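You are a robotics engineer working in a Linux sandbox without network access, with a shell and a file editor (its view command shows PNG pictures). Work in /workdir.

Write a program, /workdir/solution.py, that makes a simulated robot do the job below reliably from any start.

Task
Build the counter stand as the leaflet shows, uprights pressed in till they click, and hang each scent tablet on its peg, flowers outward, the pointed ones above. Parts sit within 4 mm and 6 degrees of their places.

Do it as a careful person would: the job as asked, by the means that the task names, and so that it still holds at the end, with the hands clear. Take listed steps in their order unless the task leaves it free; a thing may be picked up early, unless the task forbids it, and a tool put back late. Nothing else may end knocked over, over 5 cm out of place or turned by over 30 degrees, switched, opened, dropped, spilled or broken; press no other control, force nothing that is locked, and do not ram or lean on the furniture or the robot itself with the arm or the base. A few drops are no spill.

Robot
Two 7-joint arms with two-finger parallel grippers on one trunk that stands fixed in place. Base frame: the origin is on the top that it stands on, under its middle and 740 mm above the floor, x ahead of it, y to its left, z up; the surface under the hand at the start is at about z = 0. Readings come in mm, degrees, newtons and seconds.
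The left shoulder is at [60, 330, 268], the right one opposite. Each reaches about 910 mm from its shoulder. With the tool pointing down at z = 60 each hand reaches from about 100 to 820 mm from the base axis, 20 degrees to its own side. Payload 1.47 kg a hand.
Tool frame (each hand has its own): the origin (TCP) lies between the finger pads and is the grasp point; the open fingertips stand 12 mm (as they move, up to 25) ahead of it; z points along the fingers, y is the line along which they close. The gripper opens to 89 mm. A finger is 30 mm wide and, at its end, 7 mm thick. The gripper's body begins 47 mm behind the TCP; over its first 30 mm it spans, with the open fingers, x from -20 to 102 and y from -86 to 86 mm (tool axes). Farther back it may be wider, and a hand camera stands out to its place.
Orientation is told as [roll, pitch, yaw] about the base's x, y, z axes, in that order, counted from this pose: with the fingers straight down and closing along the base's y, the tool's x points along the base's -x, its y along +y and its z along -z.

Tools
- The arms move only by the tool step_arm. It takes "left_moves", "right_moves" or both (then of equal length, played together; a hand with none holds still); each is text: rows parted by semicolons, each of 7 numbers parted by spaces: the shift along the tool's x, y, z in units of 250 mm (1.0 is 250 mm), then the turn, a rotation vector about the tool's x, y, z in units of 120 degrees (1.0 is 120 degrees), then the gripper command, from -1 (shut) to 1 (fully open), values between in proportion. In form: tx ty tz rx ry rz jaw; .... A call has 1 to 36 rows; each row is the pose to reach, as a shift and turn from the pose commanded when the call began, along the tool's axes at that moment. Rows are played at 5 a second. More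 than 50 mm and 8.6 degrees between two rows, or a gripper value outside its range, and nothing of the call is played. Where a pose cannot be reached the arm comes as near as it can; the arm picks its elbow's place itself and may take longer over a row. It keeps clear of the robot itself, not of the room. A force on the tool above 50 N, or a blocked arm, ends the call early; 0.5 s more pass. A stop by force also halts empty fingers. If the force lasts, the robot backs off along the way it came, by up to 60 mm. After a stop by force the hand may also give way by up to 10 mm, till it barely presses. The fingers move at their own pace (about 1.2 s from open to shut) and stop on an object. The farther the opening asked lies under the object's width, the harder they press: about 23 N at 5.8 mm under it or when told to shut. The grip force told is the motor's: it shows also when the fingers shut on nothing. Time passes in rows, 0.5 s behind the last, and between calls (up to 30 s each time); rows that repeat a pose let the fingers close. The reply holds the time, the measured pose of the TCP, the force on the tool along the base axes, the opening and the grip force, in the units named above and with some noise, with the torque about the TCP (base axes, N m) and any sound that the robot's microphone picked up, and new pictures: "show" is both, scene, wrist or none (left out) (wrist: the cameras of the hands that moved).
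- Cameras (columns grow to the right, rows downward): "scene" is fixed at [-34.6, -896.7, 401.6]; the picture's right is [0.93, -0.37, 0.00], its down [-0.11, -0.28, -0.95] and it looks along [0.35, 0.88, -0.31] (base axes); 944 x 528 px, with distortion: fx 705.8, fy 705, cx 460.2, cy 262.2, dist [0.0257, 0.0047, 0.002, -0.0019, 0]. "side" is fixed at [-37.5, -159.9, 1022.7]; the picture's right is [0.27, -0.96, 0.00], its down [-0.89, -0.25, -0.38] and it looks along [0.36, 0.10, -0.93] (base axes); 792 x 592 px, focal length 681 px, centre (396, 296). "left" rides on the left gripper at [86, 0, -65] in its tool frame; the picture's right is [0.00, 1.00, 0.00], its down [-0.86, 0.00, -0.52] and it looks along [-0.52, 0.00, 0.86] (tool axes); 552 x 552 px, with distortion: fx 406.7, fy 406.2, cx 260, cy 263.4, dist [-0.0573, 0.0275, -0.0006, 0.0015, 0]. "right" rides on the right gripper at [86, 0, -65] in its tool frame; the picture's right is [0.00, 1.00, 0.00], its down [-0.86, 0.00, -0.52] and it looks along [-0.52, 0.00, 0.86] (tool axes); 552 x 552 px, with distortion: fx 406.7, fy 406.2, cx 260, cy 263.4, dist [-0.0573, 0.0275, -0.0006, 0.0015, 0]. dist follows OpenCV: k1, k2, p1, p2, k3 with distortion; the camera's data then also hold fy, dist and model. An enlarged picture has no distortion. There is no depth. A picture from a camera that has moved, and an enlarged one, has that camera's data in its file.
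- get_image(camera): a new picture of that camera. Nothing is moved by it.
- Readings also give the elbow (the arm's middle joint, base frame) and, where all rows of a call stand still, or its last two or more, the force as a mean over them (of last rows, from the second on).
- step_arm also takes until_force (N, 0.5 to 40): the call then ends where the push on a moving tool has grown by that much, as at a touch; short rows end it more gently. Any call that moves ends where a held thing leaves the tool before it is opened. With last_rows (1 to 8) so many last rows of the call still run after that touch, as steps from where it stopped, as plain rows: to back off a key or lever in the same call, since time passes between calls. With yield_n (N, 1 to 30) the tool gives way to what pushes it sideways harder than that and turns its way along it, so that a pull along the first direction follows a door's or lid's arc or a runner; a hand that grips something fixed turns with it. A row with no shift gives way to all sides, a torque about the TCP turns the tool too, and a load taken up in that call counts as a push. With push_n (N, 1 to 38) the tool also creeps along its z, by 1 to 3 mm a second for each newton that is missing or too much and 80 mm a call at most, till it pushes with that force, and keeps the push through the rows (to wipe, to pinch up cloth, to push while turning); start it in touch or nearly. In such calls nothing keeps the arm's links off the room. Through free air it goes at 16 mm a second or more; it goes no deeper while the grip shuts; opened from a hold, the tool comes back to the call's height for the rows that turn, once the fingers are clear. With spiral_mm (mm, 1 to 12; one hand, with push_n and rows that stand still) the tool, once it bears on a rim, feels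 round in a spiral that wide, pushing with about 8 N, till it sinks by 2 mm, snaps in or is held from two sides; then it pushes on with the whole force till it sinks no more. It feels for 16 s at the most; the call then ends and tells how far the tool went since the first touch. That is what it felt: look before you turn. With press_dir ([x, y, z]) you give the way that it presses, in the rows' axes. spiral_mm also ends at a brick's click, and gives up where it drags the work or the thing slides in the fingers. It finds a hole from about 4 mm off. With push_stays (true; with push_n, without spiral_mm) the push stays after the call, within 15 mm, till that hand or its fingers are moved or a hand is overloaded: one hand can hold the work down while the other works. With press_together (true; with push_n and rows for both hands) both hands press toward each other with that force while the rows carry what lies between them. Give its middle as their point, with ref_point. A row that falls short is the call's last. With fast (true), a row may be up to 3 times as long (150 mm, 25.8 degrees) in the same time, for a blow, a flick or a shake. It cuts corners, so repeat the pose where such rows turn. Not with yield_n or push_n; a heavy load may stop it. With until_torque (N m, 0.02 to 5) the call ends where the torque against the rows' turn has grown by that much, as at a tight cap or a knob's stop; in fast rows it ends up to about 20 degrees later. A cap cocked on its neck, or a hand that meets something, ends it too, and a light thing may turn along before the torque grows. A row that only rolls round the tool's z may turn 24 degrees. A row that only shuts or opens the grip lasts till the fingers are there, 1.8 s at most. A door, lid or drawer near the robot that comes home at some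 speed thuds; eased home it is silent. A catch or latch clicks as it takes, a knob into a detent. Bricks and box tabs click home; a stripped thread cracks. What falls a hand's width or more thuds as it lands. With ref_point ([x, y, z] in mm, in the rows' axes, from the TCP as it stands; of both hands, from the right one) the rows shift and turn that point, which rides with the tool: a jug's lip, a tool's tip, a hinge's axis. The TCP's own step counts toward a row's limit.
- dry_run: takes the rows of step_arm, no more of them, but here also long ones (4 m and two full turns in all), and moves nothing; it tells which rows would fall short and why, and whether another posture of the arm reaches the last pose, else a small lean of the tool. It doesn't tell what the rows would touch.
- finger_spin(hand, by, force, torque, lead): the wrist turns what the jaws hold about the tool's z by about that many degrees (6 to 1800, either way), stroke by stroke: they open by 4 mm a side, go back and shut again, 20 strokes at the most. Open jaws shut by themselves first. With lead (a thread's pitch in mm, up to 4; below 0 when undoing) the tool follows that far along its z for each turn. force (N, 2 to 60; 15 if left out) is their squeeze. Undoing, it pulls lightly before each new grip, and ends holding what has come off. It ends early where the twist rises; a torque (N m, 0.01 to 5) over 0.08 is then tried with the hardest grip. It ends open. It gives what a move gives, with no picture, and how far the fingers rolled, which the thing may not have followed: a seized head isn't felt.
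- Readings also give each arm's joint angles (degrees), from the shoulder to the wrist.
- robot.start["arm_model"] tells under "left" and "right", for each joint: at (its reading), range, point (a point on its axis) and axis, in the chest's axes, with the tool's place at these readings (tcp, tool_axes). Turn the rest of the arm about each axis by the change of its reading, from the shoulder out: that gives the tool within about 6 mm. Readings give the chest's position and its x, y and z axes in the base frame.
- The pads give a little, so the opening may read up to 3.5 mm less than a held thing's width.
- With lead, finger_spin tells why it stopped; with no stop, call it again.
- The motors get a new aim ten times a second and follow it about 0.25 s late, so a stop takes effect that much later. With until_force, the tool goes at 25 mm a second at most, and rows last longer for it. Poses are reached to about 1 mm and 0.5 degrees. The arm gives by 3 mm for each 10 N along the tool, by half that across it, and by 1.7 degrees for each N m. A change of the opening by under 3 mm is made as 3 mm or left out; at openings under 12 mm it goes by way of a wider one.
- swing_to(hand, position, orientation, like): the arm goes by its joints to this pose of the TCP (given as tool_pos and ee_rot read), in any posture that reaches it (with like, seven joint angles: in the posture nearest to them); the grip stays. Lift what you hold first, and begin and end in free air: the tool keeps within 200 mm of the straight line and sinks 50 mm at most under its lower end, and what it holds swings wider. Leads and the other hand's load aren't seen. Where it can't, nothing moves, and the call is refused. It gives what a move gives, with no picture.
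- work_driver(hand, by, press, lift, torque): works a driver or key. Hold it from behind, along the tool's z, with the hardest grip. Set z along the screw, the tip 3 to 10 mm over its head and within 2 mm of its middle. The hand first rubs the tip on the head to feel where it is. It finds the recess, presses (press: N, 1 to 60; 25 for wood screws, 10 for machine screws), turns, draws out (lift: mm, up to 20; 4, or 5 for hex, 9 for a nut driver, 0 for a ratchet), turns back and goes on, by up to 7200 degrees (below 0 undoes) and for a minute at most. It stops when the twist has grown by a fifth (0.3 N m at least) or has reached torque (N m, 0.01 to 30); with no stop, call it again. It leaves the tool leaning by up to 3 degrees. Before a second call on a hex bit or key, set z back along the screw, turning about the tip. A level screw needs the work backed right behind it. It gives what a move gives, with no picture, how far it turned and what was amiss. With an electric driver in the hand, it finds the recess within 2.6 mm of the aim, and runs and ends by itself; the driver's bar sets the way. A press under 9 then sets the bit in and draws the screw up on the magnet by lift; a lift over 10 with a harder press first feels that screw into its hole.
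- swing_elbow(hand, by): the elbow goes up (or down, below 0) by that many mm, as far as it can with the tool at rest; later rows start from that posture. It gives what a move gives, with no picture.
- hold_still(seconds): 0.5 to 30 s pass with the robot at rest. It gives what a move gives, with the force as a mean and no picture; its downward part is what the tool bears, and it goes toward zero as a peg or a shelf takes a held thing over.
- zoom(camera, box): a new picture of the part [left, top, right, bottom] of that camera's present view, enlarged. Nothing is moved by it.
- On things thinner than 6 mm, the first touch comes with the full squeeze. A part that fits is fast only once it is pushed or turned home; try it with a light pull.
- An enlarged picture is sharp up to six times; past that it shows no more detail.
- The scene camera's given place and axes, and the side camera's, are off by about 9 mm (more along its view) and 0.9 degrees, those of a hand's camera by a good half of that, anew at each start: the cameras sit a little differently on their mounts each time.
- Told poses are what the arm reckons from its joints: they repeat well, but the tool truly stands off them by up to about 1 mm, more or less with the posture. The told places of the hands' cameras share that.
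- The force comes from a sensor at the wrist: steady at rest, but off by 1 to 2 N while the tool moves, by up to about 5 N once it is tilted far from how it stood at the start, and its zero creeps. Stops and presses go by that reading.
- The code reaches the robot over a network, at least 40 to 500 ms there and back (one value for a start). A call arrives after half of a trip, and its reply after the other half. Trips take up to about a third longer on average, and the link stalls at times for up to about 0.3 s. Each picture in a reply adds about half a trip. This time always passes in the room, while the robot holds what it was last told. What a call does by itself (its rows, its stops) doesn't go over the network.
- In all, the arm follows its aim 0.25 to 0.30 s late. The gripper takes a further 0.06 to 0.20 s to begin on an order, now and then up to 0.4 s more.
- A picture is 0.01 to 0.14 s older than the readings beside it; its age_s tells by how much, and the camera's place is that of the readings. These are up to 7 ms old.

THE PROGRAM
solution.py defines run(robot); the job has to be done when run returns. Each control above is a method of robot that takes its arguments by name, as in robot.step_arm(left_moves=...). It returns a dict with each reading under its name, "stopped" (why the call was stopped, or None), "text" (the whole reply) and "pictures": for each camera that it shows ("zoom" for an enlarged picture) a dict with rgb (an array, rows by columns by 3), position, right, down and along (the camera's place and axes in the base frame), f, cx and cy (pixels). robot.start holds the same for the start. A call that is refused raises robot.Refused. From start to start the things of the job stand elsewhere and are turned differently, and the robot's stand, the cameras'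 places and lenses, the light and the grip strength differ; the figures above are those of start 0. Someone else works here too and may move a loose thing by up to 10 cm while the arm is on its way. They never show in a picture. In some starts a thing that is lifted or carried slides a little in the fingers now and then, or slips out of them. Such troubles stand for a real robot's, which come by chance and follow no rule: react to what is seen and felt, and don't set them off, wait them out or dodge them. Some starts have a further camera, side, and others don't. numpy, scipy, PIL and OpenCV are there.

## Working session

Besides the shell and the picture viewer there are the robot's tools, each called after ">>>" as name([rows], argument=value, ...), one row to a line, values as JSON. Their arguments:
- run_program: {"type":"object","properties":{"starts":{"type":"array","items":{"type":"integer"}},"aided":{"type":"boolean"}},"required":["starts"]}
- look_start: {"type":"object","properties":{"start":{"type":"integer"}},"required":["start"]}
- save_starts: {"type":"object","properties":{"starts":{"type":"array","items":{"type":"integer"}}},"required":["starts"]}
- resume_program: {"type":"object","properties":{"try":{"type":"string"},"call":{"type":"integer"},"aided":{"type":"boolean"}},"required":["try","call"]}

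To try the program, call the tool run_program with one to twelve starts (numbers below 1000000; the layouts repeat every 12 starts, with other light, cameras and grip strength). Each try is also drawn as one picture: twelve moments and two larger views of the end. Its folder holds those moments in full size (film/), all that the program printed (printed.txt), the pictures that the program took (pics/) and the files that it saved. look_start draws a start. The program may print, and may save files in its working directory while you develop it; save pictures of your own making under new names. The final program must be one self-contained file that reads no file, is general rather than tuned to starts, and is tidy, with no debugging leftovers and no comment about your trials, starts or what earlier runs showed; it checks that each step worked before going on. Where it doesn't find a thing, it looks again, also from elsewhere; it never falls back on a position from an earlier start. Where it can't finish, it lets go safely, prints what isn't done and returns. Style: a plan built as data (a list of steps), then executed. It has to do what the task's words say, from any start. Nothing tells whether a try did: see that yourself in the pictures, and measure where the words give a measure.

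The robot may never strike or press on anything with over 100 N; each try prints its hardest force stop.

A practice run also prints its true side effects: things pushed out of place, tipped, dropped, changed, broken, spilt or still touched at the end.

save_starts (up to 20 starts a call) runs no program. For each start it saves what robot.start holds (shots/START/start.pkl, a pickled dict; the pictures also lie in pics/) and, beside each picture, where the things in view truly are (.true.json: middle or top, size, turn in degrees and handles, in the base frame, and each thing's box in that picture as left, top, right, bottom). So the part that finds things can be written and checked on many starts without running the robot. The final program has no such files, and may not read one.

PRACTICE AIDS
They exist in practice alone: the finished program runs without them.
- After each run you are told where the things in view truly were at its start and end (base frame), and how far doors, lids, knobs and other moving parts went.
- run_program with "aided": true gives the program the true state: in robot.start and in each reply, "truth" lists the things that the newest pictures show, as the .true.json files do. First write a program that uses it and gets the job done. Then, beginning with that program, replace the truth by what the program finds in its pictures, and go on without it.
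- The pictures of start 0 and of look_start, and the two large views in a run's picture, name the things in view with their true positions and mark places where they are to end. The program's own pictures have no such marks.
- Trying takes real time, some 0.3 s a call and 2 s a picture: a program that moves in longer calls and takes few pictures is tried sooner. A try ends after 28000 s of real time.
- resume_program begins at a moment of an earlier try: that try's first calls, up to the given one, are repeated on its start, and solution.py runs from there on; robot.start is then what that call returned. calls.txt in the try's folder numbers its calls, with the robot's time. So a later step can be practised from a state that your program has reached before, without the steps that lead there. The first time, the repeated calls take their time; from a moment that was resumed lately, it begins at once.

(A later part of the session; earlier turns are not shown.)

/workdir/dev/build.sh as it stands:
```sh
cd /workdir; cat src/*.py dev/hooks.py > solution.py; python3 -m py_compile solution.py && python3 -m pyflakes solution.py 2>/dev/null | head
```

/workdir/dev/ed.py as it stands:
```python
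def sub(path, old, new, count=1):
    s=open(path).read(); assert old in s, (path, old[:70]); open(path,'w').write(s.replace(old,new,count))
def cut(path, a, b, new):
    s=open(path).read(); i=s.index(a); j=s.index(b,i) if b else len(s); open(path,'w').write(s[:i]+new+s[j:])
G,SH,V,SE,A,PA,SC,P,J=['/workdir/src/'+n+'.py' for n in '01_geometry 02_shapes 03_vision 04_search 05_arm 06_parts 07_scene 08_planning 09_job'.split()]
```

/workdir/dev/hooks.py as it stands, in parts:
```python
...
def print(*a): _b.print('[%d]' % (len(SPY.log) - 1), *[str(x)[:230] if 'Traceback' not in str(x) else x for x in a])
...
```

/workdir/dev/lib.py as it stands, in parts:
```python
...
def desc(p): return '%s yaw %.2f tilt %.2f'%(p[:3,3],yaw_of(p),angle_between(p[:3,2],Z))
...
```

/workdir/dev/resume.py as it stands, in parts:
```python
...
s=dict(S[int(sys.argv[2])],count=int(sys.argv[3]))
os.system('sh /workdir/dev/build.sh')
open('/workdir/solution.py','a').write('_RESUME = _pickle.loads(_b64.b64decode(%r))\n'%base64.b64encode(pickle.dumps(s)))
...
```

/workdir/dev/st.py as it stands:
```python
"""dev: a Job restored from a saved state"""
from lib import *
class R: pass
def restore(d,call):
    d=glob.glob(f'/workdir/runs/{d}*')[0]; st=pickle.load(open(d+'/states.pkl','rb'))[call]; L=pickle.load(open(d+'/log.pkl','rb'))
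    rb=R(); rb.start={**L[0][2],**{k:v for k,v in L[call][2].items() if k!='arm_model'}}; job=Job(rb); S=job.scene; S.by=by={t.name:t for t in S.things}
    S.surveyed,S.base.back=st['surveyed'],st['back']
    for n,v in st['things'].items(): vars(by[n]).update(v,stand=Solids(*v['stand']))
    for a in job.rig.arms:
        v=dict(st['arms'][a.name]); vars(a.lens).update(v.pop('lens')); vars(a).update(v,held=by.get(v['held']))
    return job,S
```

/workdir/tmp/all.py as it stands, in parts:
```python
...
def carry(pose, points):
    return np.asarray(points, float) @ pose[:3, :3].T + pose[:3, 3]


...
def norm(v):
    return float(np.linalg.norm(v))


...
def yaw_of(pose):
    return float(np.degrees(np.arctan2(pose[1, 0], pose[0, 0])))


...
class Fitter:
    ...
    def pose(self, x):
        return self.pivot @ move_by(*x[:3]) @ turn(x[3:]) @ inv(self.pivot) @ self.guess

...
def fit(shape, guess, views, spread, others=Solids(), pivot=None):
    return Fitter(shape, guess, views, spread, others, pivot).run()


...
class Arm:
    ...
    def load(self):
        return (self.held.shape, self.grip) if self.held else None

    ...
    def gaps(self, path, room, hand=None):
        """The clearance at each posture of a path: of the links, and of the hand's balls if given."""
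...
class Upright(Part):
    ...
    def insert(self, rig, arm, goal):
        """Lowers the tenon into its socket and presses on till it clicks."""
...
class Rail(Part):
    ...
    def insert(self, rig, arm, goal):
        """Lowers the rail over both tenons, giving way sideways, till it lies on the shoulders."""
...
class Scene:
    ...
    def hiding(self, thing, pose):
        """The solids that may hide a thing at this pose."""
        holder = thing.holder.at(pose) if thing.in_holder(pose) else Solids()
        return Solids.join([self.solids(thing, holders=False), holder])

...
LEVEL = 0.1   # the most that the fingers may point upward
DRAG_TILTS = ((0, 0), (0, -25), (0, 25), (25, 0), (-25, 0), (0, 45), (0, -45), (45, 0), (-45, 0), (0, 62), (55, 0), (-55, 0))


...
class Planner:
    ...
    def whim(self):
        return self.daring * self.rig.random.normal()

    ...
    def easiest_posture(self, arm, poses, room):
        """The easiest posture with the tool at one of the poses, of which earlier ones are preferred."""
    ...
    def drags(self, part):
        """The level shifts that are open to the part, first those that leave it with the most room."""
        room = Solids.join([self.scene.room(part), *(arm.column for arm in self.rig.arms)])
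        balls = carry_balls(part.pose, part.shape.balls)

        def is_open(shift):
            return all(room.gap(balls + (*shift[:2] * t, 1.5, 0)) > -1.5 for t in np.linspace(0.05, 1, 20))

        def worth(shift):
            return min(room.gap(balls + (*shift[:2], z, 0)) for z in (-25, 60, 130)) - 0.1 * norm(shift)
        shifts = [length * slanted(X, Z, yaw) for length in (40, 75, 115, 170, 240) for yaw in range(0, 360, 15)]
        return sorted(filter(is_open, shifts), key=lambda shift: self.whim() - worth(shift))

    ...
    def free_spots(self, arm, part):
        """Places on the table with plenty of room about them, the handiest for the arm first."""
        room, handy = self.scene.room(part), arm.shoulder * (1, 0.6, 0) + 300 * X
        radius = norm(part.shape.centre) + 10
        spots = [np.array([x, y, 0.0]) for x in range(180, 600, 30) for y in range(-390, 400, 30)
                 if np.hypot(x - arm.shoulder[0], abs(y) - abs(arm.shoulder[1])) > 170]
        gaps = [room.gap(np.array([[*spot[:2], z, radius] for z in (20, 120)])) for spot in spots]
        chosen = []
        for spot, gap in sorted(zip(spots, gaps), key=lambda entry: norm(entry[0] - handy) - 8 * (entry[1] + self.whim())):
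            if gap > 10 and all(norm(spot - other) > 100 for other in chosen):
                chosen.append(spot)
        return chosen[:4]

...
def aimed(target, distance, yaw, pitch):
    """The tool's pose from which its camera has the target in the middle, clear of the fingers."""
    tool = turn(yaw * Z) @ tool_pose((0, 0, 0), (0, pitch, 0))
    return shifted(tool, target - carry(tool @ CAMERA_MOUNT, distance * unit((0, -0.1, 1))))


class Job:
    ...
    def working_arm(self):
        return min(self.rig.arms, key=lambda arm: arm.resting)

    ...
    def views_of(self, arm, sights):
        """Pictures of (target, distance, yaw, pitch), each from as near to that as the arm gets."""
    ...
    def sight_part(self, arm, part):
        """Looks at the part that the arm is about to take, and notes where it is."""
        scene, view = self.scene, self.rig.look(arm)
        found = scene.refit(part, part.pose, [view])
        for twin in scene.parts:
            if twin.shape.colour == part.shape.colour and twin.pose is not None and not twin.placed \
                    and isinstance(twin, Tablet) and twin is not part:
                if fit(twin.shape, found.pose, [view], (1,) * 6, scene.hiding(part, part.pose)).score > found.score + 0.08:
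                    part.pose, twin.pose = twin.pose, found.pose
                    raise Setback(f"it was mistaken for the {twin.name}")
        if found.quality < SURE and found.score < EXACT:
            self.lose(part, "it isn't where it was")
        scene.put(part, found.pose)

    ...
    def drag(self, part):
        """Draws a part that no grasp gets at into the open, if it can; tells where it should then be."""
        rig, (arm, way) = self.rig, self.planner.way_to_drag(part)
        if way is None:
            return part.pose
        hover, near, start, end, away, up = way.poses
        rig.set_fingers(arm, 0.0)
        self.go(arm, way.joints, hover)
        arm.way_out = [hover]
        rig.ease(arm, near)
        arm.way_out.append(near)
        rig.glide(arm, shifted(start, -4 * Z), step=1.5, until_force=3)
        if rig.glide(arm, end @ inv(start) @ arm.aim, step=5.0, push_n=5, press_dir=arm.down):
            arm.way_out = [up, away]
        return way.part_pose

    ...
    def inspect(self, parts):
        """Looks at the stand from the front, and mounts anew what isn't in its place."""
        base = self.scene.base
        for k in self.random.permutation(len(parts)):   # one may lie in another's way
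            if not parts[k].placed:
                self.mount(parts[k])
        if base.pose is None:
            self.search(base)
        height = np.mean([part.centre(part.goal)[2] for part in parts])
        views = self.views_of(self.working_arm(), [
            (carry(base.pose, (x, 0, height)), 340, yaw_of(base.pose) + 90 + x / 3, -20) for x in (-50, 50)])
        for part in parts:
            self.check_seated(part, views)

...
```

```bash
cd /workdir && export OMP_NUM_THREADS=1 && cat > dev/t101.py <<'EOF'
from st import *
job,S=restore(sys.argv[1],int(sys.argv[2]))
base=S.base; print(desc(base.pose))
for arm in job.rig.arms:
  other=job.rig.other(arm)
  room=job.planner.room(arm)
  for height in (89,174,150):
    for x in (-50,50):
        target,distance,yaw,pitch=carry(base.pose, (x, 0, height)), 340, yaw_of(base.pose) + 90 + x / 3, -20
        poses = [aimed(target, distance * far, yaw + more_yaw, pitch + more_pitch)
                     for far in (1, 1.2, 1.5) for more_yaw in (0, -20, 20) for more_pitch in (0, -12)]
        hand=arm.hand(88.7)
        print(arm.name,height,x,poses[0][:3,3],[(len(P), int(max([next(arm.gaps(j,room,hand)) for j in P],default=-99))) for P in map(arm.postures,poses)])
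EOF
python3 dev/t101.py 029_start169 282
```

```text
[271.17  79.19  -0.  ] yaw -113.38 tilt 0.00
left 89 -50 [184.39 214.68 295.83] [(7, -10), (2, -82), (9, 27), (6, 1), (9, 38), (9, 4), (8, 20), (4, -28), (8, 40), (8, -14), (9, 40), (6, -6), (8, 40), (7, 1), (9, 40), (9, 10), (7, 40), (7, 21)]
left 89 50 [113.01  49.57 295.83] [(9, -24), (8, -28), (9, 39), (9, -1), (8, -30), (7, -58), (8, -28), (8, -28), (9, -1), (7, 24), (7, -55), (8, -58), (8, -28), (9, -23), (7, 29), (7, 40), (8, -58), (5, -58)]
left 174 -50 [184.39 214.68 380.83] [(6, 40), (8, -1), (9, 40), (7, 39), (9, 40), (7, 40), (8, 40), (7, 40), (8, 40), (6, 40), (9, 40), (6, 40), (8, 40), (7, 40), (9, 40), (9, 40), (7, 40), (7, 40)]
left 174 50 [113.01  49.57 380.83] [(9, -24), (7, -28), (9, 39), (8, -1), (8, -30), (8, -58), (8, -28), (8, -28), (9, -1), (8, 24), (7, -56), (8, -58), (8, -28), (8, -23), (7, 29), (8, 40), (8, -58), (3, -56)]
left 150 -50 [184.39 214.68 356.83] [(5, 40), (8, -25), (9, 40), (8, 24), (9, 40), (7, 37), (9, 40), (8, 22), (8, 40), (7, 22), (9, 40), (6, 28), (8, 40), (7, 40), (9, 40), (9, 40), (7, 40), (7, 40)]
left 150 50 [113.01  49.57 356.83] [(9, -24), (7, -28), (9, 39), (9, -1), (8, -30), (8, -58), (8, -28), (8, -28), (9, -1), (7, 24), (7, -56), (8, -58), (8, -28), (8, -23), (7, 29), (8, 40), (8, -58), (4, -57)]
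right 89 -50 [184.39 214.68 295.83] [(7, -40), (9, -99), (2, 8), (0, -99), (5, 14), (7, -13), (9, -72), (0, -99), (0, -99), (0, -99), (5, 5), (7, -50), (0, -99), (0, -99), (0, -99), (0, -99), (9, -26), (0, -99)]
right 89 50 [113.01  49.57 295.83] [(7, -34), (8, -58), (6, 0), (1, -58), (9, -30), (7, -41), (8, -54), (8, -58), (3, -16), (5, -58), (8, -41), (8, -41), (8, -58), (3, -54), (7, -43), (9, -53), (8, -41), (8, -28)]
right 174 -50 [184.39 214.68 380.83] [(9, -15), (0, -99), (0, -99), (0, -99), (5, 27), (7, -2), (0, -99), (0, -99), (0, -99), (0, -99), (7, 10), (8, -27), (0, -99), (0, -99), (0, -99), (0, -99), (0, -99), (0, -99)]
right 174 50 [113.01  49.57 380.83] [(7, -40), (8, -58), (7, -8), (1, -58), (9, -30), (7, -41), (7, -54), (8, -58), (3, -20), (7, -56), (8, -41), (8, -41), (5, -58), (3, -54), (0, -99), (0, -99), (8, -41), (9, -28)]
right 150 -50 [184.39 214.68 356.83] [(9, -22), (0, -99), (0, -99), (0, -99), (5, 23), (7, -5), (0, -99), (0, -99), (0, -99), (0, -99), (7, 10), (7, -34), (0, -99), (0, -99), (0, -99), (0, -99), (0, -99), (0, -99)]
right 150 50 [113.01  49.57 356.83] [(7, -38), (8, -58), (7, -5), (1, -58), (9, -30), (7, -41), (7, -54), (8, -58), (3, -19), (6, -53), (8, -41), (8, -41), (9, -58), (3, -54), (9, -58), (0, -99), (8, -41), (9, -28)]
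```

```bash
cd /workdir && export OMP_NUM_THREADS=1 && cat > dev/t102.py <<'EOF'
from st import *
for d in sorted(glob.glob('/workdir/runs/02[0345689]_*')):
    try: ST=pickle.load(open(d+'/states.pkl','rb'))
    except Exception: continue
    ks={}
    for k,s in ST.items():
        if s['step'].startswith(('check','look')): ks.setdefault(s['step'],k)
    out=[]
    for step,k in ks.items():
        try: job,S=restore(d.split('/')[-1],k)
        except Exception as e: continue
        base=S.base; height={'check the lower row':89,'check the upper row':174}.get(step,142)
        c=''
        for arm in job.rig.arms:
            room=job.planner.room(arm); n=0; arm.width=88.7
            for x in (-50,50):
                target,distance,yaw,pitch=carry(base.pose, (x, 0, height)), 340, yaw_of(base.pose) + 90 + x / 3, -20
                poses = [aimed(target, distance * far, yaw + more_yaw, pitch + more_pitch) for far in (1, 1.2, 1.5) for more_yaw in (0, -20, 20) for more_pitch in (0, -12)]
                try: job.planner.easiest_posture(arm,poses,room); n+=1
                except NoWay: pass
            c+=str(n)
        out.append(c)
    if any(c!='22' for c in out): print(d.split('/')[-1],int(d.split('start')[-1])%12,out,base.pose[:2,3],round(yaw_of(base.pose)))
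EOF
time python3 dev/t102.py
```

```text
020_start133 1 ['21', '21', '21'] [271.98  79.05] -113
024_start145 1 ['20', '21', '21'] [270.44  79.21] -113
025_start157 1 ['21', '21', '21'] [271.57  77.29] -113
029_start169 1 ['20', '21', '21'] [271.17  79.19] -113
real	1m3.912s
user	0m58.247s
sys	0m2.000s
```

```bash
cd /workdir && cat src/06_parts.py
```

```text
# ---------------------------------------------------------------- the parts and how they are handled

UNUSUAL = 10.0   # grasps that cost this much are only thought of when no other will do


@dataclass(eq=False)
class Grasp:
    """The tool's pose in a part's axes, the part's width there, and how open the fingers come."""
    tool: np.ndarray
    width: float
    opening: float
    cost: float


def grasps_at(point, closing, approach, width, opening, cost):
    """The two grasps with the TCP at a point, with the camera on one side or on the other."""
    return [Grasp(frame(point, side * np.cross(closing, approach), approach), width, opening, cost)
            for side in (1, -1)]


def slanted(direction, about, angle):
    return carry(turn(angle * np.asarray(about, float)), direction)


def grasps_lying(floor, closing, down, leans, width, opening, cost=UNUSUAL):
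    """Grasps of a part that lies on the table at the point floor, leaning about the closing line."""
    grasps = []
    for lean in leans:
        approach, angle = slanted(down, closing, lean), np.radians(abs(lean))
        tip = np.array(floor) - down * (1.5 + 15.5 * np.sin(angle))
        grasps += grasps_at(tip - fingertip(width) * approach, closing, approach, width, opening, cost)
    return grasps


def stands(pose):
    return pose[2, 2] > 0.95


class Thing:
    """Something on the table: its shape, and its pose when that is known."""
    holder = Solids()                 # what it stands in when it is as supplied
    supplied = np.eye(4)              # how it then stands
    rests = ()                        # the other ways in which it can rest on the table
    leans = ()                        # and the ways in which it may lean on something
    turns = (np.eye(4),)              # the turns that leave it looking the same
    play = (6, 6, 0.7, 0.2, 0.2, 2)   # how far it may be from where it was last seen
    guesses = 3                       # how many places a search tries for it
    marks = np.zeros((1, 3))          # the points, from its centre, by which its place is judged

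    def __init__(self, name, shape):
        self.name, self.shape = name, shape
        self.pose, self.stand, self.placed = None, Solids(), False
        self.last_seen = None         # its pose when it was lost from sight

    def lose(self, pose):
        self.last_seen, self.pose, self.placed = pose, None, False

    def expected(self):
        """Where to look first when it has been lost, with the play to allow there, or None."""
        return self.last_seen, self.play

    def centre(self, pose):
        return carry(pose, self.shape.centre)

    def in_holder(self, pose):
        return stands(pose) and abs(pose[2, 3] - self.supplied[2, 3]) < 3

    def play_at(self, pose):
        return self.play if stands(pose) and pose[2, 3] < self.supplied[2, 3] + 3 else (5, 5, 1.5, 3, 3, 4)

    def lies(self):
        """The ways in which it may have come to rest after a fall: flat, raised, or leaning."""
        flat = [*self.rests, *([] if len(self.holder.radii) else [self.supplied])]
        return flat, [shifted(rest, 16 * Z) for rest in flat] + list(self.leans)

    def both_ways(self, pose):
        """The poses that a search doesn't tell from this one."""
        return [pose, turn(180 * Z, self.centre(pose)) @ pose]

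    def oriented(self, pose, views, others):
        """The pose, turned round if something other than its edges shows that it should be."""
        return pose

    def miss(self, pose, goal):
        """How far a pose is from a goal, in mm and degrees."""
        def angle(turned):
            return norm(rotvec_of(inv(turned) @ pose))
        goal, marks = min((goal @ spin for spin in self.turns), key=angle), self.shape.centre + self.marks
        return np.array([max(map(norm, carry(pose, marks) - carry(goal, marks))), angle(goal)])


class Base(Thing):
    back = np.zeros(3)                # the way that its back faces, once that is known

    def oriented(self, pose, views, others):
        return pose @ turn(180 * Z) if pose[:3, 1] @ self.back < 0 else pose


class Leaflet(Thing):
    play = (8, 8, 2, 1.5, 0.3, 2)
    guesses = 1


class Part(Thing):
    """A part of the stand, with its seat in the axes of the thing that carries it."""
    way_in = ()                       # offsets from the seat: free air, the entry, the end
    release = 6.0                     # how much wider the fingers go to let it go
    slack = (1, 1, 5, 1, 1, 1)        # how far it may be from its seat once it is let go there
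    tolerance = (3.0, 4.0)            # how near its seat it has to be seen: mm and degrees
    secure = True                     # false while it still has to click
    returnable = False                # whether it goes back into its holder as into its seat

    def __init__(self, name, shape, support, seat):
        super().__init__(name, shape)
        self.support, self.seat = support, seat
        self.home = None              # where it was taken from its holder, if it can go back there

    @property
    def goal(self):
        return self.support.pose @ self.seat

    def expected(self):
        apart = self.centre(self.last_seen) - self.centre(self.goal)
        return (self.goal, np.add(self.slack, 1)) if norm(apart[:2]) < 40 else None

    def stopovers(self):
        """The ways in which it can be set down, the best first."""
        return sorted(self.lies()[0], key=stands, reverse=True)

    @staticmethod
    def short_of(arm, goal):
        """Where the held part is, in the axes of its goal."""
        return (inv(goal) @ arm.tool @ arm.grip)[:3, 3]

    @staticmethod
    def tool_at(arm, goal, offset):
        return goal @ move_by(*offset) @ inv(arm.grip)

    @staticmethod
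    def feel_for_hole(rig, arm, force):
        rig.play(arm, [arm.aim] * 3, push_n=force, spiral_mm=5, press_dir=arm.down)


class Upright(Part):
    holder = Solids.box((-30, -30, -8), (30, 30, FOOT_TENON - 0.5))
    supplied = move_by(0, 0, 8)
    rests = (move_by(0, 0, 8) @ turn(90 * Y),)
    turns = tuple(turn(angle * Z) for angle in range(0, 360, 6))
    play = (5, 5, 0.7, 1, 1, 0)
    guesses = 5
    way_in = (55 * Z, (FOOT_TENON + 5) * Z, 0 * Z)
    release = 14.0
    slack = (1.5, 1.5, 3, 1, 1, 0)
    secure, returnable = False, True

    def __init__(self, name, length, support, seat):
        super().__init__(name, upright_shape(length), support, seat)
        self.grasps = grasps_at((0, 0, length - 43), X, -Z, 16, 34, 0)[:1]
        for z in (length - 45, length - 70):
            self.grasps += grasps_lying((0, 8, z), X, Y, (-40, -20, 0), 16, 36)

    def insert(self, rig, arm, goal):
        """Lowers the tenon into its socket and presses on till it clicks."""
        rig.heard = ""
        rig.glide(arm, self.tool_at(arm, goal, -4 * Z), step=2.0, until_force=6)
        if self.short_of(arm, goal)[2] > FOOT_TENON - 6:
            self.feel_for_hole(rig, arm, 10)
        if self.short_of(arm, goal)[2] > 6:
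            raise Setback("the tenon didn't go into its socket")
        for force in (26, 36):
            if "snap" not in rig.heard:
                rig.glide(arm, shifted(arm.aim, -force * 0.6 * Z), step=1.0, until_force=force)
                rig.glide(arm, shifted(arm.aim, (arm.tool[2, 3] - arm.aim[2, 3]) * Z))
        self.secure = "snap" in rig.heard


class Rail(Part):
    rests = (move_by(0, 11, 9) @ turn(90 * X) @ turn(180 * Z), move_by(0, 0, RAIL_HEIGHT) @ turn(180 * Y))
    play = (6, 6, 0.7, 0.2, 0.2, 1.5)
    way_in = (55 * Z, (TOP_TENON + 5) * Z, 0 * Z)
    release = 16.0
    slack = (1, 1, 7, 1, 2, 0.4)
    tolerance = (3.0, 1.5)

    def __init__(self, name, slotted, support, seat):
        super().__init__(name, rail_shape(slotted), support, seat)
        self.grasps = [grasp for tilt in (0, -15, 15) for grasp in grasps_at(
            (0, 0, 29 + abs(tilt) / 6), Y, slanted(-Z, Y, tilt), RAIL_WIDTH, 40, abs(tilt) / 5)]
        self.grasps += grasps_lying((0, 9, 11), Z, Y, (0, -20, 20, -38, 38), RAIL_HEIGHT, 42)
        for x in (-61.5, 61.5, -123, 123):
            lean, cost = -20 * np.sign(x), UNUSUAL + abs(x) / 10
            self.grasps += grasps_at((x, 0, 29), Y, -Z, RAIL_WIDTH, 27, cost)
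            self.grasps += grasps_at((x, 0, 32), Y, slanted(-Z, Y, -lean), RAIL_WIDTH, 27, cost)
            self.grasps += grasps_lying((x, 9, 11), Z, Y, (0, -lean), RAIL_HEIGHT, 42, cost)
        for side in (-1, 1):
            self.grasps += grasps_at((145 * side, 0, 31), Y, slanted(-Z, Y, 45 * side), RAIL_WIDTH, 27, 3 * UNUSUAL)

    def insert(self, rig, arm, goal):
        """Lowers the rail over both tenons, giving way sideways, till it lies on the shoulders."""
        for push in range(4):
            height = self.short_of(arm, goal)[2]
            if push == 2 and height > TOP_TENON - 3.5:
                self.feel_for_hole(rig, arm, 8)
            elif height > 7:
                rig.glide(arm, shifted(arm.aim, -(height + 3) * Z), step=1.5, until_force=9, yield_n=2)
        if self.short_of(arm, goal)[2] > TOP_TENON - 6:
            raise Setback("the rail didn't go over the tenons")


class Tablet(Part):
    holder = Solids.box((-36, -28, -6), (36, 28, 9.5))
    supplied = move_by(0, 0, 6)
    rests = (move_by(0, -31, 5) @ turn(-90 * X), np.eye(4), move_by(-31, 0, 21) @ turn(90 * Y))
    leans = tuple(move_by(0, 0, z) @ turn(-tilt * X) @ turn(roll * Y) @ move_by(0, 0, -31)
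                  for tilt, roll, z in ((90, 0, 22), (60, 0, 28), (30, 0, 40), (60, 90, 26), (25, 90, 34),
                                        (60, 180, 28), (30, 180, 40), (45, 45, 34), (45, -45, 34)))
    play = (5, 5, 0.7, 1.5, 0.5, 5)
    way_in = (np.array([0, -42, HANG_DROP]), np.array([0, -27, HANG_DROP]), HANG_DROP * Z)
    release = 5.5
    slack = (1, 4, 1, 2, 2, 3)
    tolerance = (3.5, 5.5)
    FACE = np.array([(x, 0, z) for x in np.arange(-12, 13, 1.5) for z in np.arange(17, 39, 1.5)])

    def __init__(self, name, pointed, colour, support, peg):
        seat = move_by(PEG_XS[peg], -HANG_AHEAD, PEG_Z - HANG_DROP - EYELET_Z)
        super().__init__(name, tablet_shape(pointed, colour), support, seat)
        self.grasps = []
        for tilt in (15, 11, 7, 22, 30, 0, -12, -24, -36):
            approach = slanted(-Z, X, tilt)
            pad = np.array([0, -7 if tilt > 0 else 0, 29.5])
            self.grasps += grasps_at(pad - 12 * approach, X, approach, TABLET_WIDTH, 53, abs(tilt - 15) / 6)
        for tilt in (0, -25, 25, -12, 12, -36, 36, -48, 48):
            approach = slanted(-Z, Y, tilt)
            self.grasps += grasps_at(38 * Z - 13 * approach, Y, approach, 10, 22, 7 + abs(tilt) / 9)
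        for tilt in (-18, -30, -42, -54, 42):
            approach = slanted(-Z, X, tilt)
            self.grasps += grasps_at(33 * Z - 16 * approach, X, approach, TABLET_WIDTH, 51, UNUSUAL)
        for side in (-1, 1):
            leans = side * np.array([-48, -36, -20, 0, 20, 40])
            self.grasps += grasps_lying((0, 5 * side, 22), X, side * Y, leans, TABLET_WIDTH, 56)
            self.grasps += grasps_lying((0, 5 * side, 31), Z, side * Y, (0, -25, 25), TABLET_HEIGHT, 76)
            self.grasps += grasps_lying((-side, 0, 25), Y, side * X, (0, -25, 25), 10, 24)

    def both_ways(self, pose):
        return [pose] if stands(pose) else super().both_ways(pose)

    def stopovers(self):
        rests = super().stopovers()
        return rests + [rest @ turn(180 * Z) for rest in rests if not stands(rest)]

    def flowers(self, pose, views, others):
        """From -1 to 1: how clearly the pictures show a patterned front and a plain back."""
        evidence, weight = 0.0, 0.5
        for view in views:
            toward = carry(inv(pose), view.eye) - self.shape.centre
            points = carry(pose, self.FACE + 5 * np.sign(toward[1]) * Y)
            pixels = view.project(points)
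            seen = view.inside(pixels) & ~Solids.join([others, view.blinds]).hides(points, view.eye, margin=1.5)
            if seen.mean() > 0.5:
                colours = np.log(view.sample(view.smooth, pixels[None])[0, seen] + 12)
                x, _, z = self.FACE[seen].T / 25
                shading = np.column_stack([x, x * z, *(z ** k for k in range(4))])
                rest = colours - shading @ np.linalg.lstsq(shading, colours, rcond=None)[0]
                pattern = np.percentile(np.linalg.norm(rest, axis=1), 80)
                worth = ramp(abs(toward[1]) * view.focal[0] / norm(toward) ** 2, 0.15, 0.6) * seen.mean()
                evidence -= worth * np.sign(toward[1]) * np.clip(2 * np.log(pattern / 0.11 + 1e-3), -1, 1)
                weight += worth
        return evidence / weight

    def oriented(self, pose, views, others):
        return pose @ turn(180 * Z) if self.flowers(pose, views, others) < -0.2 else pose

    def insert(self, rig, arm, goal):
        """Slides the eyelet over the peg, feeling about the aim if it meets the tip, and lowers it."""
        for x, z in ((0, 0), (0, 1.6), (1.6, -0.5), (-1.6, -0.5)):
            entry, end = (self.tool_at(arm, goal, offset + (x, 0, z)) for offset in self.way_in[1:])
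            rig.ease(arm, entry)
            rig.glide(arm, end, step=2.0, until_force=3.5)
            if self.short_of(arm, goal)[1] > -3:
                break
        else:
            raise Setback("the eyelet didn't go over the peg")
        rig.glide(arm, self.tool_at(arm, goal, (x, 0, 0.7)), step=0.8, until_force=2)


class Sign(Part):
    holder = Solids.box((-72, -19, -6), (72, 19, 9.5))
    supplied = move_by(0, 0, 6)
    rests = (move_by(0, -25, 3) @ turn(-90 * X),)
    play = (6, 6, 0.7, 1.5, 0.2, 3)
    way_in = (45 * Z, (SLOT_DEPTH + 18) * Z, 0 * Z)
    release = 20.0
    slack = (3.5, 1.5, 4, 3, 3, 0.5)
    marks = np.array([(-60, 0, -25), (60, 0, -25)])
    tolerance = (5.0, 8.0)
    returnable = True

    def __init__(self, name, support):
        super().__init__(name, sign_shape(), support, move_by(0, 0, RAIL_HEIGHT - SLOT_DEPTH))
        self.grasps = [grasp for tilt in (0, 15, -15, 30, -30, 45, -45) for grasp in grasps_at(
            (0.8 * tilt, 0, 46), Y, slanted(-Z, Y, tilt), 6, 30, abs(tilt) / 5)]

    def oriented(self, pose, views, others):
        """Both faces read the same; the one that the holder turns to the robot counts as the front."""
        return pose @ turn(180 * Z) if self.in_holder(pose) and pose[0, 1] < 0 else pose

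    def insert(self, rig, arm, goal):
        """Dips one corner into the slot, slides it to the slot's end, and lowers the other after it.

        The camera sees the sign edge-on, so the corner first feels for the rail's top beside the slot.
        """
        def corner():
            return carry(inv(goal) @ arm.tool @ arm.grip, -60 * X) + 60 * X

        def held_at(x, y, z, tilt=6.0):
            return goal @ move_by(x, y, z) @ turn(-tilt * Y, -60 * X) @ inv(arm.grip)

        def dip(x, y, start):
            rig.ease(arm, held_at(*corner()[:2], start), held_at(x, y, start))
            rig.glide(arm, held_at(x, y, -8), step=1.0, until_force=2.5)
            return corner()[2]
        top = dip(-14, 0, self.way_in[1][2])
        for across in (0, -1.2, 1.2):
            if dip(8, across, top + 5) < top - 4:
                break
        else:
            raise Setback("its corner didn't go into the slot")
        height = corner()[2] + 3.5
        rig.move(arm, held_at(8, across, height))
        if rig.glide(arm, held_at(-9.5, across, height), step=0.5, until_force=2.5):
            raise Setback("its corner didn't meet the slot's end")
        along = corner()[0]
        rig.glide(arm, *(held_at(along, across, height, tilt) for tilt in np.linspace(5.5, 0, 9)),
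                  held_at(along, across, height - 7, 0), step=1.0, until_force=4)
        if self.short_of(arm, goal)[2] > height + 1:
            raise Setback("the sign didn't go into the slot")
```

```bash
cd /workdir && export OMP_NUM_THREADS=1 && cat > tmp/e.py <<'EOF'
import sys; sys.path.insert(0,'/workdir/dev')
from ed import *
sub(J,'''        views = self.views_of(self.working_arm(), [
            (carry(base.pose, (x, 0, height)), 340, yaw_of(base.pose) + 90 + x / 3, -20) for x in (-50, 50)])
''','''        sights = [(carry(base.pose, (x, 0, height)), 340, yaw_of(base.pose) + 90 + x / 3, -20) for x in (-50, 50)]
        arm = self.working_arm()
        views = self.views_of(arm, sights)
        if len(views) < len(sights):
            views += self.views_of(self.rig.other(arm), sights)
''')
sub(P,'''DRAG_TILTS = ((0, 0), (0, -25), (0, 25), (25, 0), (-25, 0), (0, 45), (0, -45), (45, 0), (-45, 0), (0, 62), (55, 0), (-55, 0))
''','''DRAG_LENGTHS = (50, 80, 120, 170, 240)
DRAG_TILTS = (*((0, pitch) for pitch in (-25, 25, -45, 45, 62)), *((roll, 0) for roll in (-25, 25, -45, 45, -55, 55)))
''')
sub(P,'for length in (40, 75, 115, 170, 240)','for length in DRAG_LENGTHS')
sub(J,'step=5.0, push_n=5,','step=5.0, push_n=6,')
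EOF
python3 tmp/e.py && awk 'length>120{print FILENAME": "FNR": "length}' src/*.py; cat dev/resume.py; cat dev/mc6.py | head -40
```

```text
src/08_planning.py: 191: 123
src/09_job.py: 121: 123
"""dev: resume.py RUN call count -> solution.py that goes on from the state saved at that call"""
import pickle,glob,sys,base64,os
d=glob.glob(f'/workdir/runs/{sys.argv[1]}*')[0]; S=pickle.load(open(d+'/states.pkl','rb'))
if len(sys.argv)<3: print({k:s['step'].replace('mount the ','') for k,s in S.items()}); sys.exit()
s=dict(S[int(sys.argv[2])],count=int(sys.argv[3]))
os.system('sh /workdir/dev/build.sh')
open('/workdir/solution.py','a').write('_RESUME = _pickle.loads(_b64.b64decode(%r))\n'%base64.b64encode(pickle.dumps(s)))
print('resume',d.split('/')[-1],'call',s['calls'],s['step'])
# fallen parts without a grasp: is there a drag?   mc6.py kind seeds
from mc import *
kind=sys.argv[1]
for seed in map(int,sys.argv[2:]):
    d,job,S,p=case(kind,seed); c=carry(inv(S.base.pose),p.centre(p.pose)); on=c[2]>24; t=time.process_time(); n=len(job.planner.drags(p))
    arm,w=job.planner.way_to_drag(p); t=time.process_time()-t; out='NONE'
    if w:
        sh=(w.part_pose-p.pose)[:3,3]@S.base.pose[:3,:3]; p.pose=w.part_pose
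        g=next((i for i,g in enumerate(p.grasps) for a in job.rig.arms if job.planner.way_to_take(a,p,p.pose,g)),None)
        out='%s %s appr %s then %s'%(arm.name,sh.round(),(w.poses[1][:3,2]@S.base.pose[:3,:3]).round(1),g)
    print(seed,d[4:],p.name[:12],'on' if on else 'off',c[:2].round(),n,out,'%.0fs'%t,flush=True)
```

```bash
cd /workdir && export OMP_NUM_THREADS=1 && cat > tmp/e.py <<'EOF'
import sys; sys.path.insert(0,'/workdir/dev')
from ed import *
sub(P,'''        for spot, gap in sorted(zip(spots, gaps), key=lambda entry: norm(entry[0] - handy) - 8 * (entry[1] + self.whim())):
''','''        costs = [norm(spot - handy) - 8 * (gap + self.whim()) for spot, gap in zip(spots, gaps)]
        for spot, gap in ((spots[k], gaps[k]) for k in np.argsort(costs)):
''')
sub(J,'''                if fit(twin.shape, found.pose, [view], (1,) * 6, scene.hiding(part, part.pose)).score > found.score + 0.08:
''','''                rival = fit(twin.shape, found.pose, [view], (1,) * 6, scene.hiding(part, part.pose))
                if rival.score > found.score + 0.08:
''')
EOF
python3 tmp/e.py && python3 dev/resume.py 029_start173 304 1
```

```text
resume 029_start173 call 304 mount the yellow arched tablet
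```

>>> resume_program(try="029_start173", call=304, aided=true)

```text
start 173: the program ran to its end; ended at 907 s after 49 calls; force stops 0; side effects: none; picture: runs/032_start173/film.png
truly, at the start (base frame, mm): marble stand base middle [367.0, -5.0, 12.0], turned -84.0 degrees; plain peg rail middle [193.0, 68.0, 11.0], turned 77.0 degrees; arched scent tablet middle [286.0, -342.0, 37.0], turned -85.0 degrees; arched scent tablet middle [174.0, -283.0, 37.0], turned -85.0 degrees; arched scent tablet middle [334.0, -270.0, 37.0], turned -85.0 degrees; arched scent tablet middle [232.0, -347.0, 37.0], turned -85.0 degrees; slotted peg rail middle [482.0, -20.0, 11.0], turned -90.0 degrees; pointed scent tablet middle [180.0, -351.0, 37.0], turned -85.0 degrees; pointed scent tablet middle [339.0, -338.0, 37.0], turned -85.0 degrees; pointed scent tablet middle [227.0, -279.0, 37.0], turned -85.0 degrees; pointed scent tablet middle [281.0, -274.0, 37.0], turned -85.0 degrees; header sign middle [290.0, 265.0, 31.0], turned -86.0 degrees; short upright middle [374.0, 276.0, 65.0], turned -82.0 degrees; short upright middle [382.0, 220.0, 65.0], turned -82.0 degrees; tall upright middle [424.0, 282.0, 107.0], turned -82.0 degrees; tall upright middle [431.0, 227.0, 107.0], turned -82.0 degrees
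truly, at the end (base frame, mm): marble stand base middle [367.0, -5.0, 12.0], turned -84.0 degrees; plain peg rail middle [343.0, -8.0, 113.0], turned -84.0 degrees; arched scent tablet middle [327.0, 83.0, 90.0], turned -84.0 degrees; arched scent tablet middle [335.0, 22.0, 90.0], turned -83.0 degrees; arched scent tablet middle [334.0, -270.0, 37.0], turned -85.0 degrees; arched scent tablet middle [232.0, -347.0, 37.0], turned -85.0 degrees; slotted peg rail middle [396.0, -3.0, 197.0], turned -84.0 degrees; pointed scent tablet middle [180.0, -351.0, 37.0], turned -85.0 degrees; pointed scent tablet middle [339.0, -338.0, 37.0], turned -85.0 degrees; pointed scent tablet middle [227.0, -279.0, 37.0], turned -85.0 degrees; pointed scent tablet middle [281.0, -274.0, 37.0], turned -85.0 degrees; header sign middle [290.0, 265.0, 31.0], turned -86.0 degrees; short upright middle [341.0, 131.0, 65.0], turned -57.0 degrees; short upright middle [370.0, -144.0, 65.0], turned -113.0 degrees; tall upright middle [424.0, -138.0, 107.0], turned -82.0 degrees; tall upright middle [394.0, 136.0, 107.0], turned -134.0 degrees
[12] mount the yellow arched tablet: no grasp was found that leads to its place
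[49] The stand is built and the tablets are hung.
[49] robot time 906.6 cpu 66
```

```bash
cd /workdir && sh dev/build.sh; tail -c 300 solution.py; cp -r src tmp/src_2020
```

```text
_time.process_time()
    try: _run(SPY)
    except Exception: print(_tb.format_exc())
    print('robot time', SPY.last['time_s'], 'cpu', round(_time.process_time() - t))
    for name, what in (('log', SPY.log), ('rec', SPY.rec), ('states', SPY.states)): _pickle.dump(what, open(name + '.pkl', 'wb'))
```

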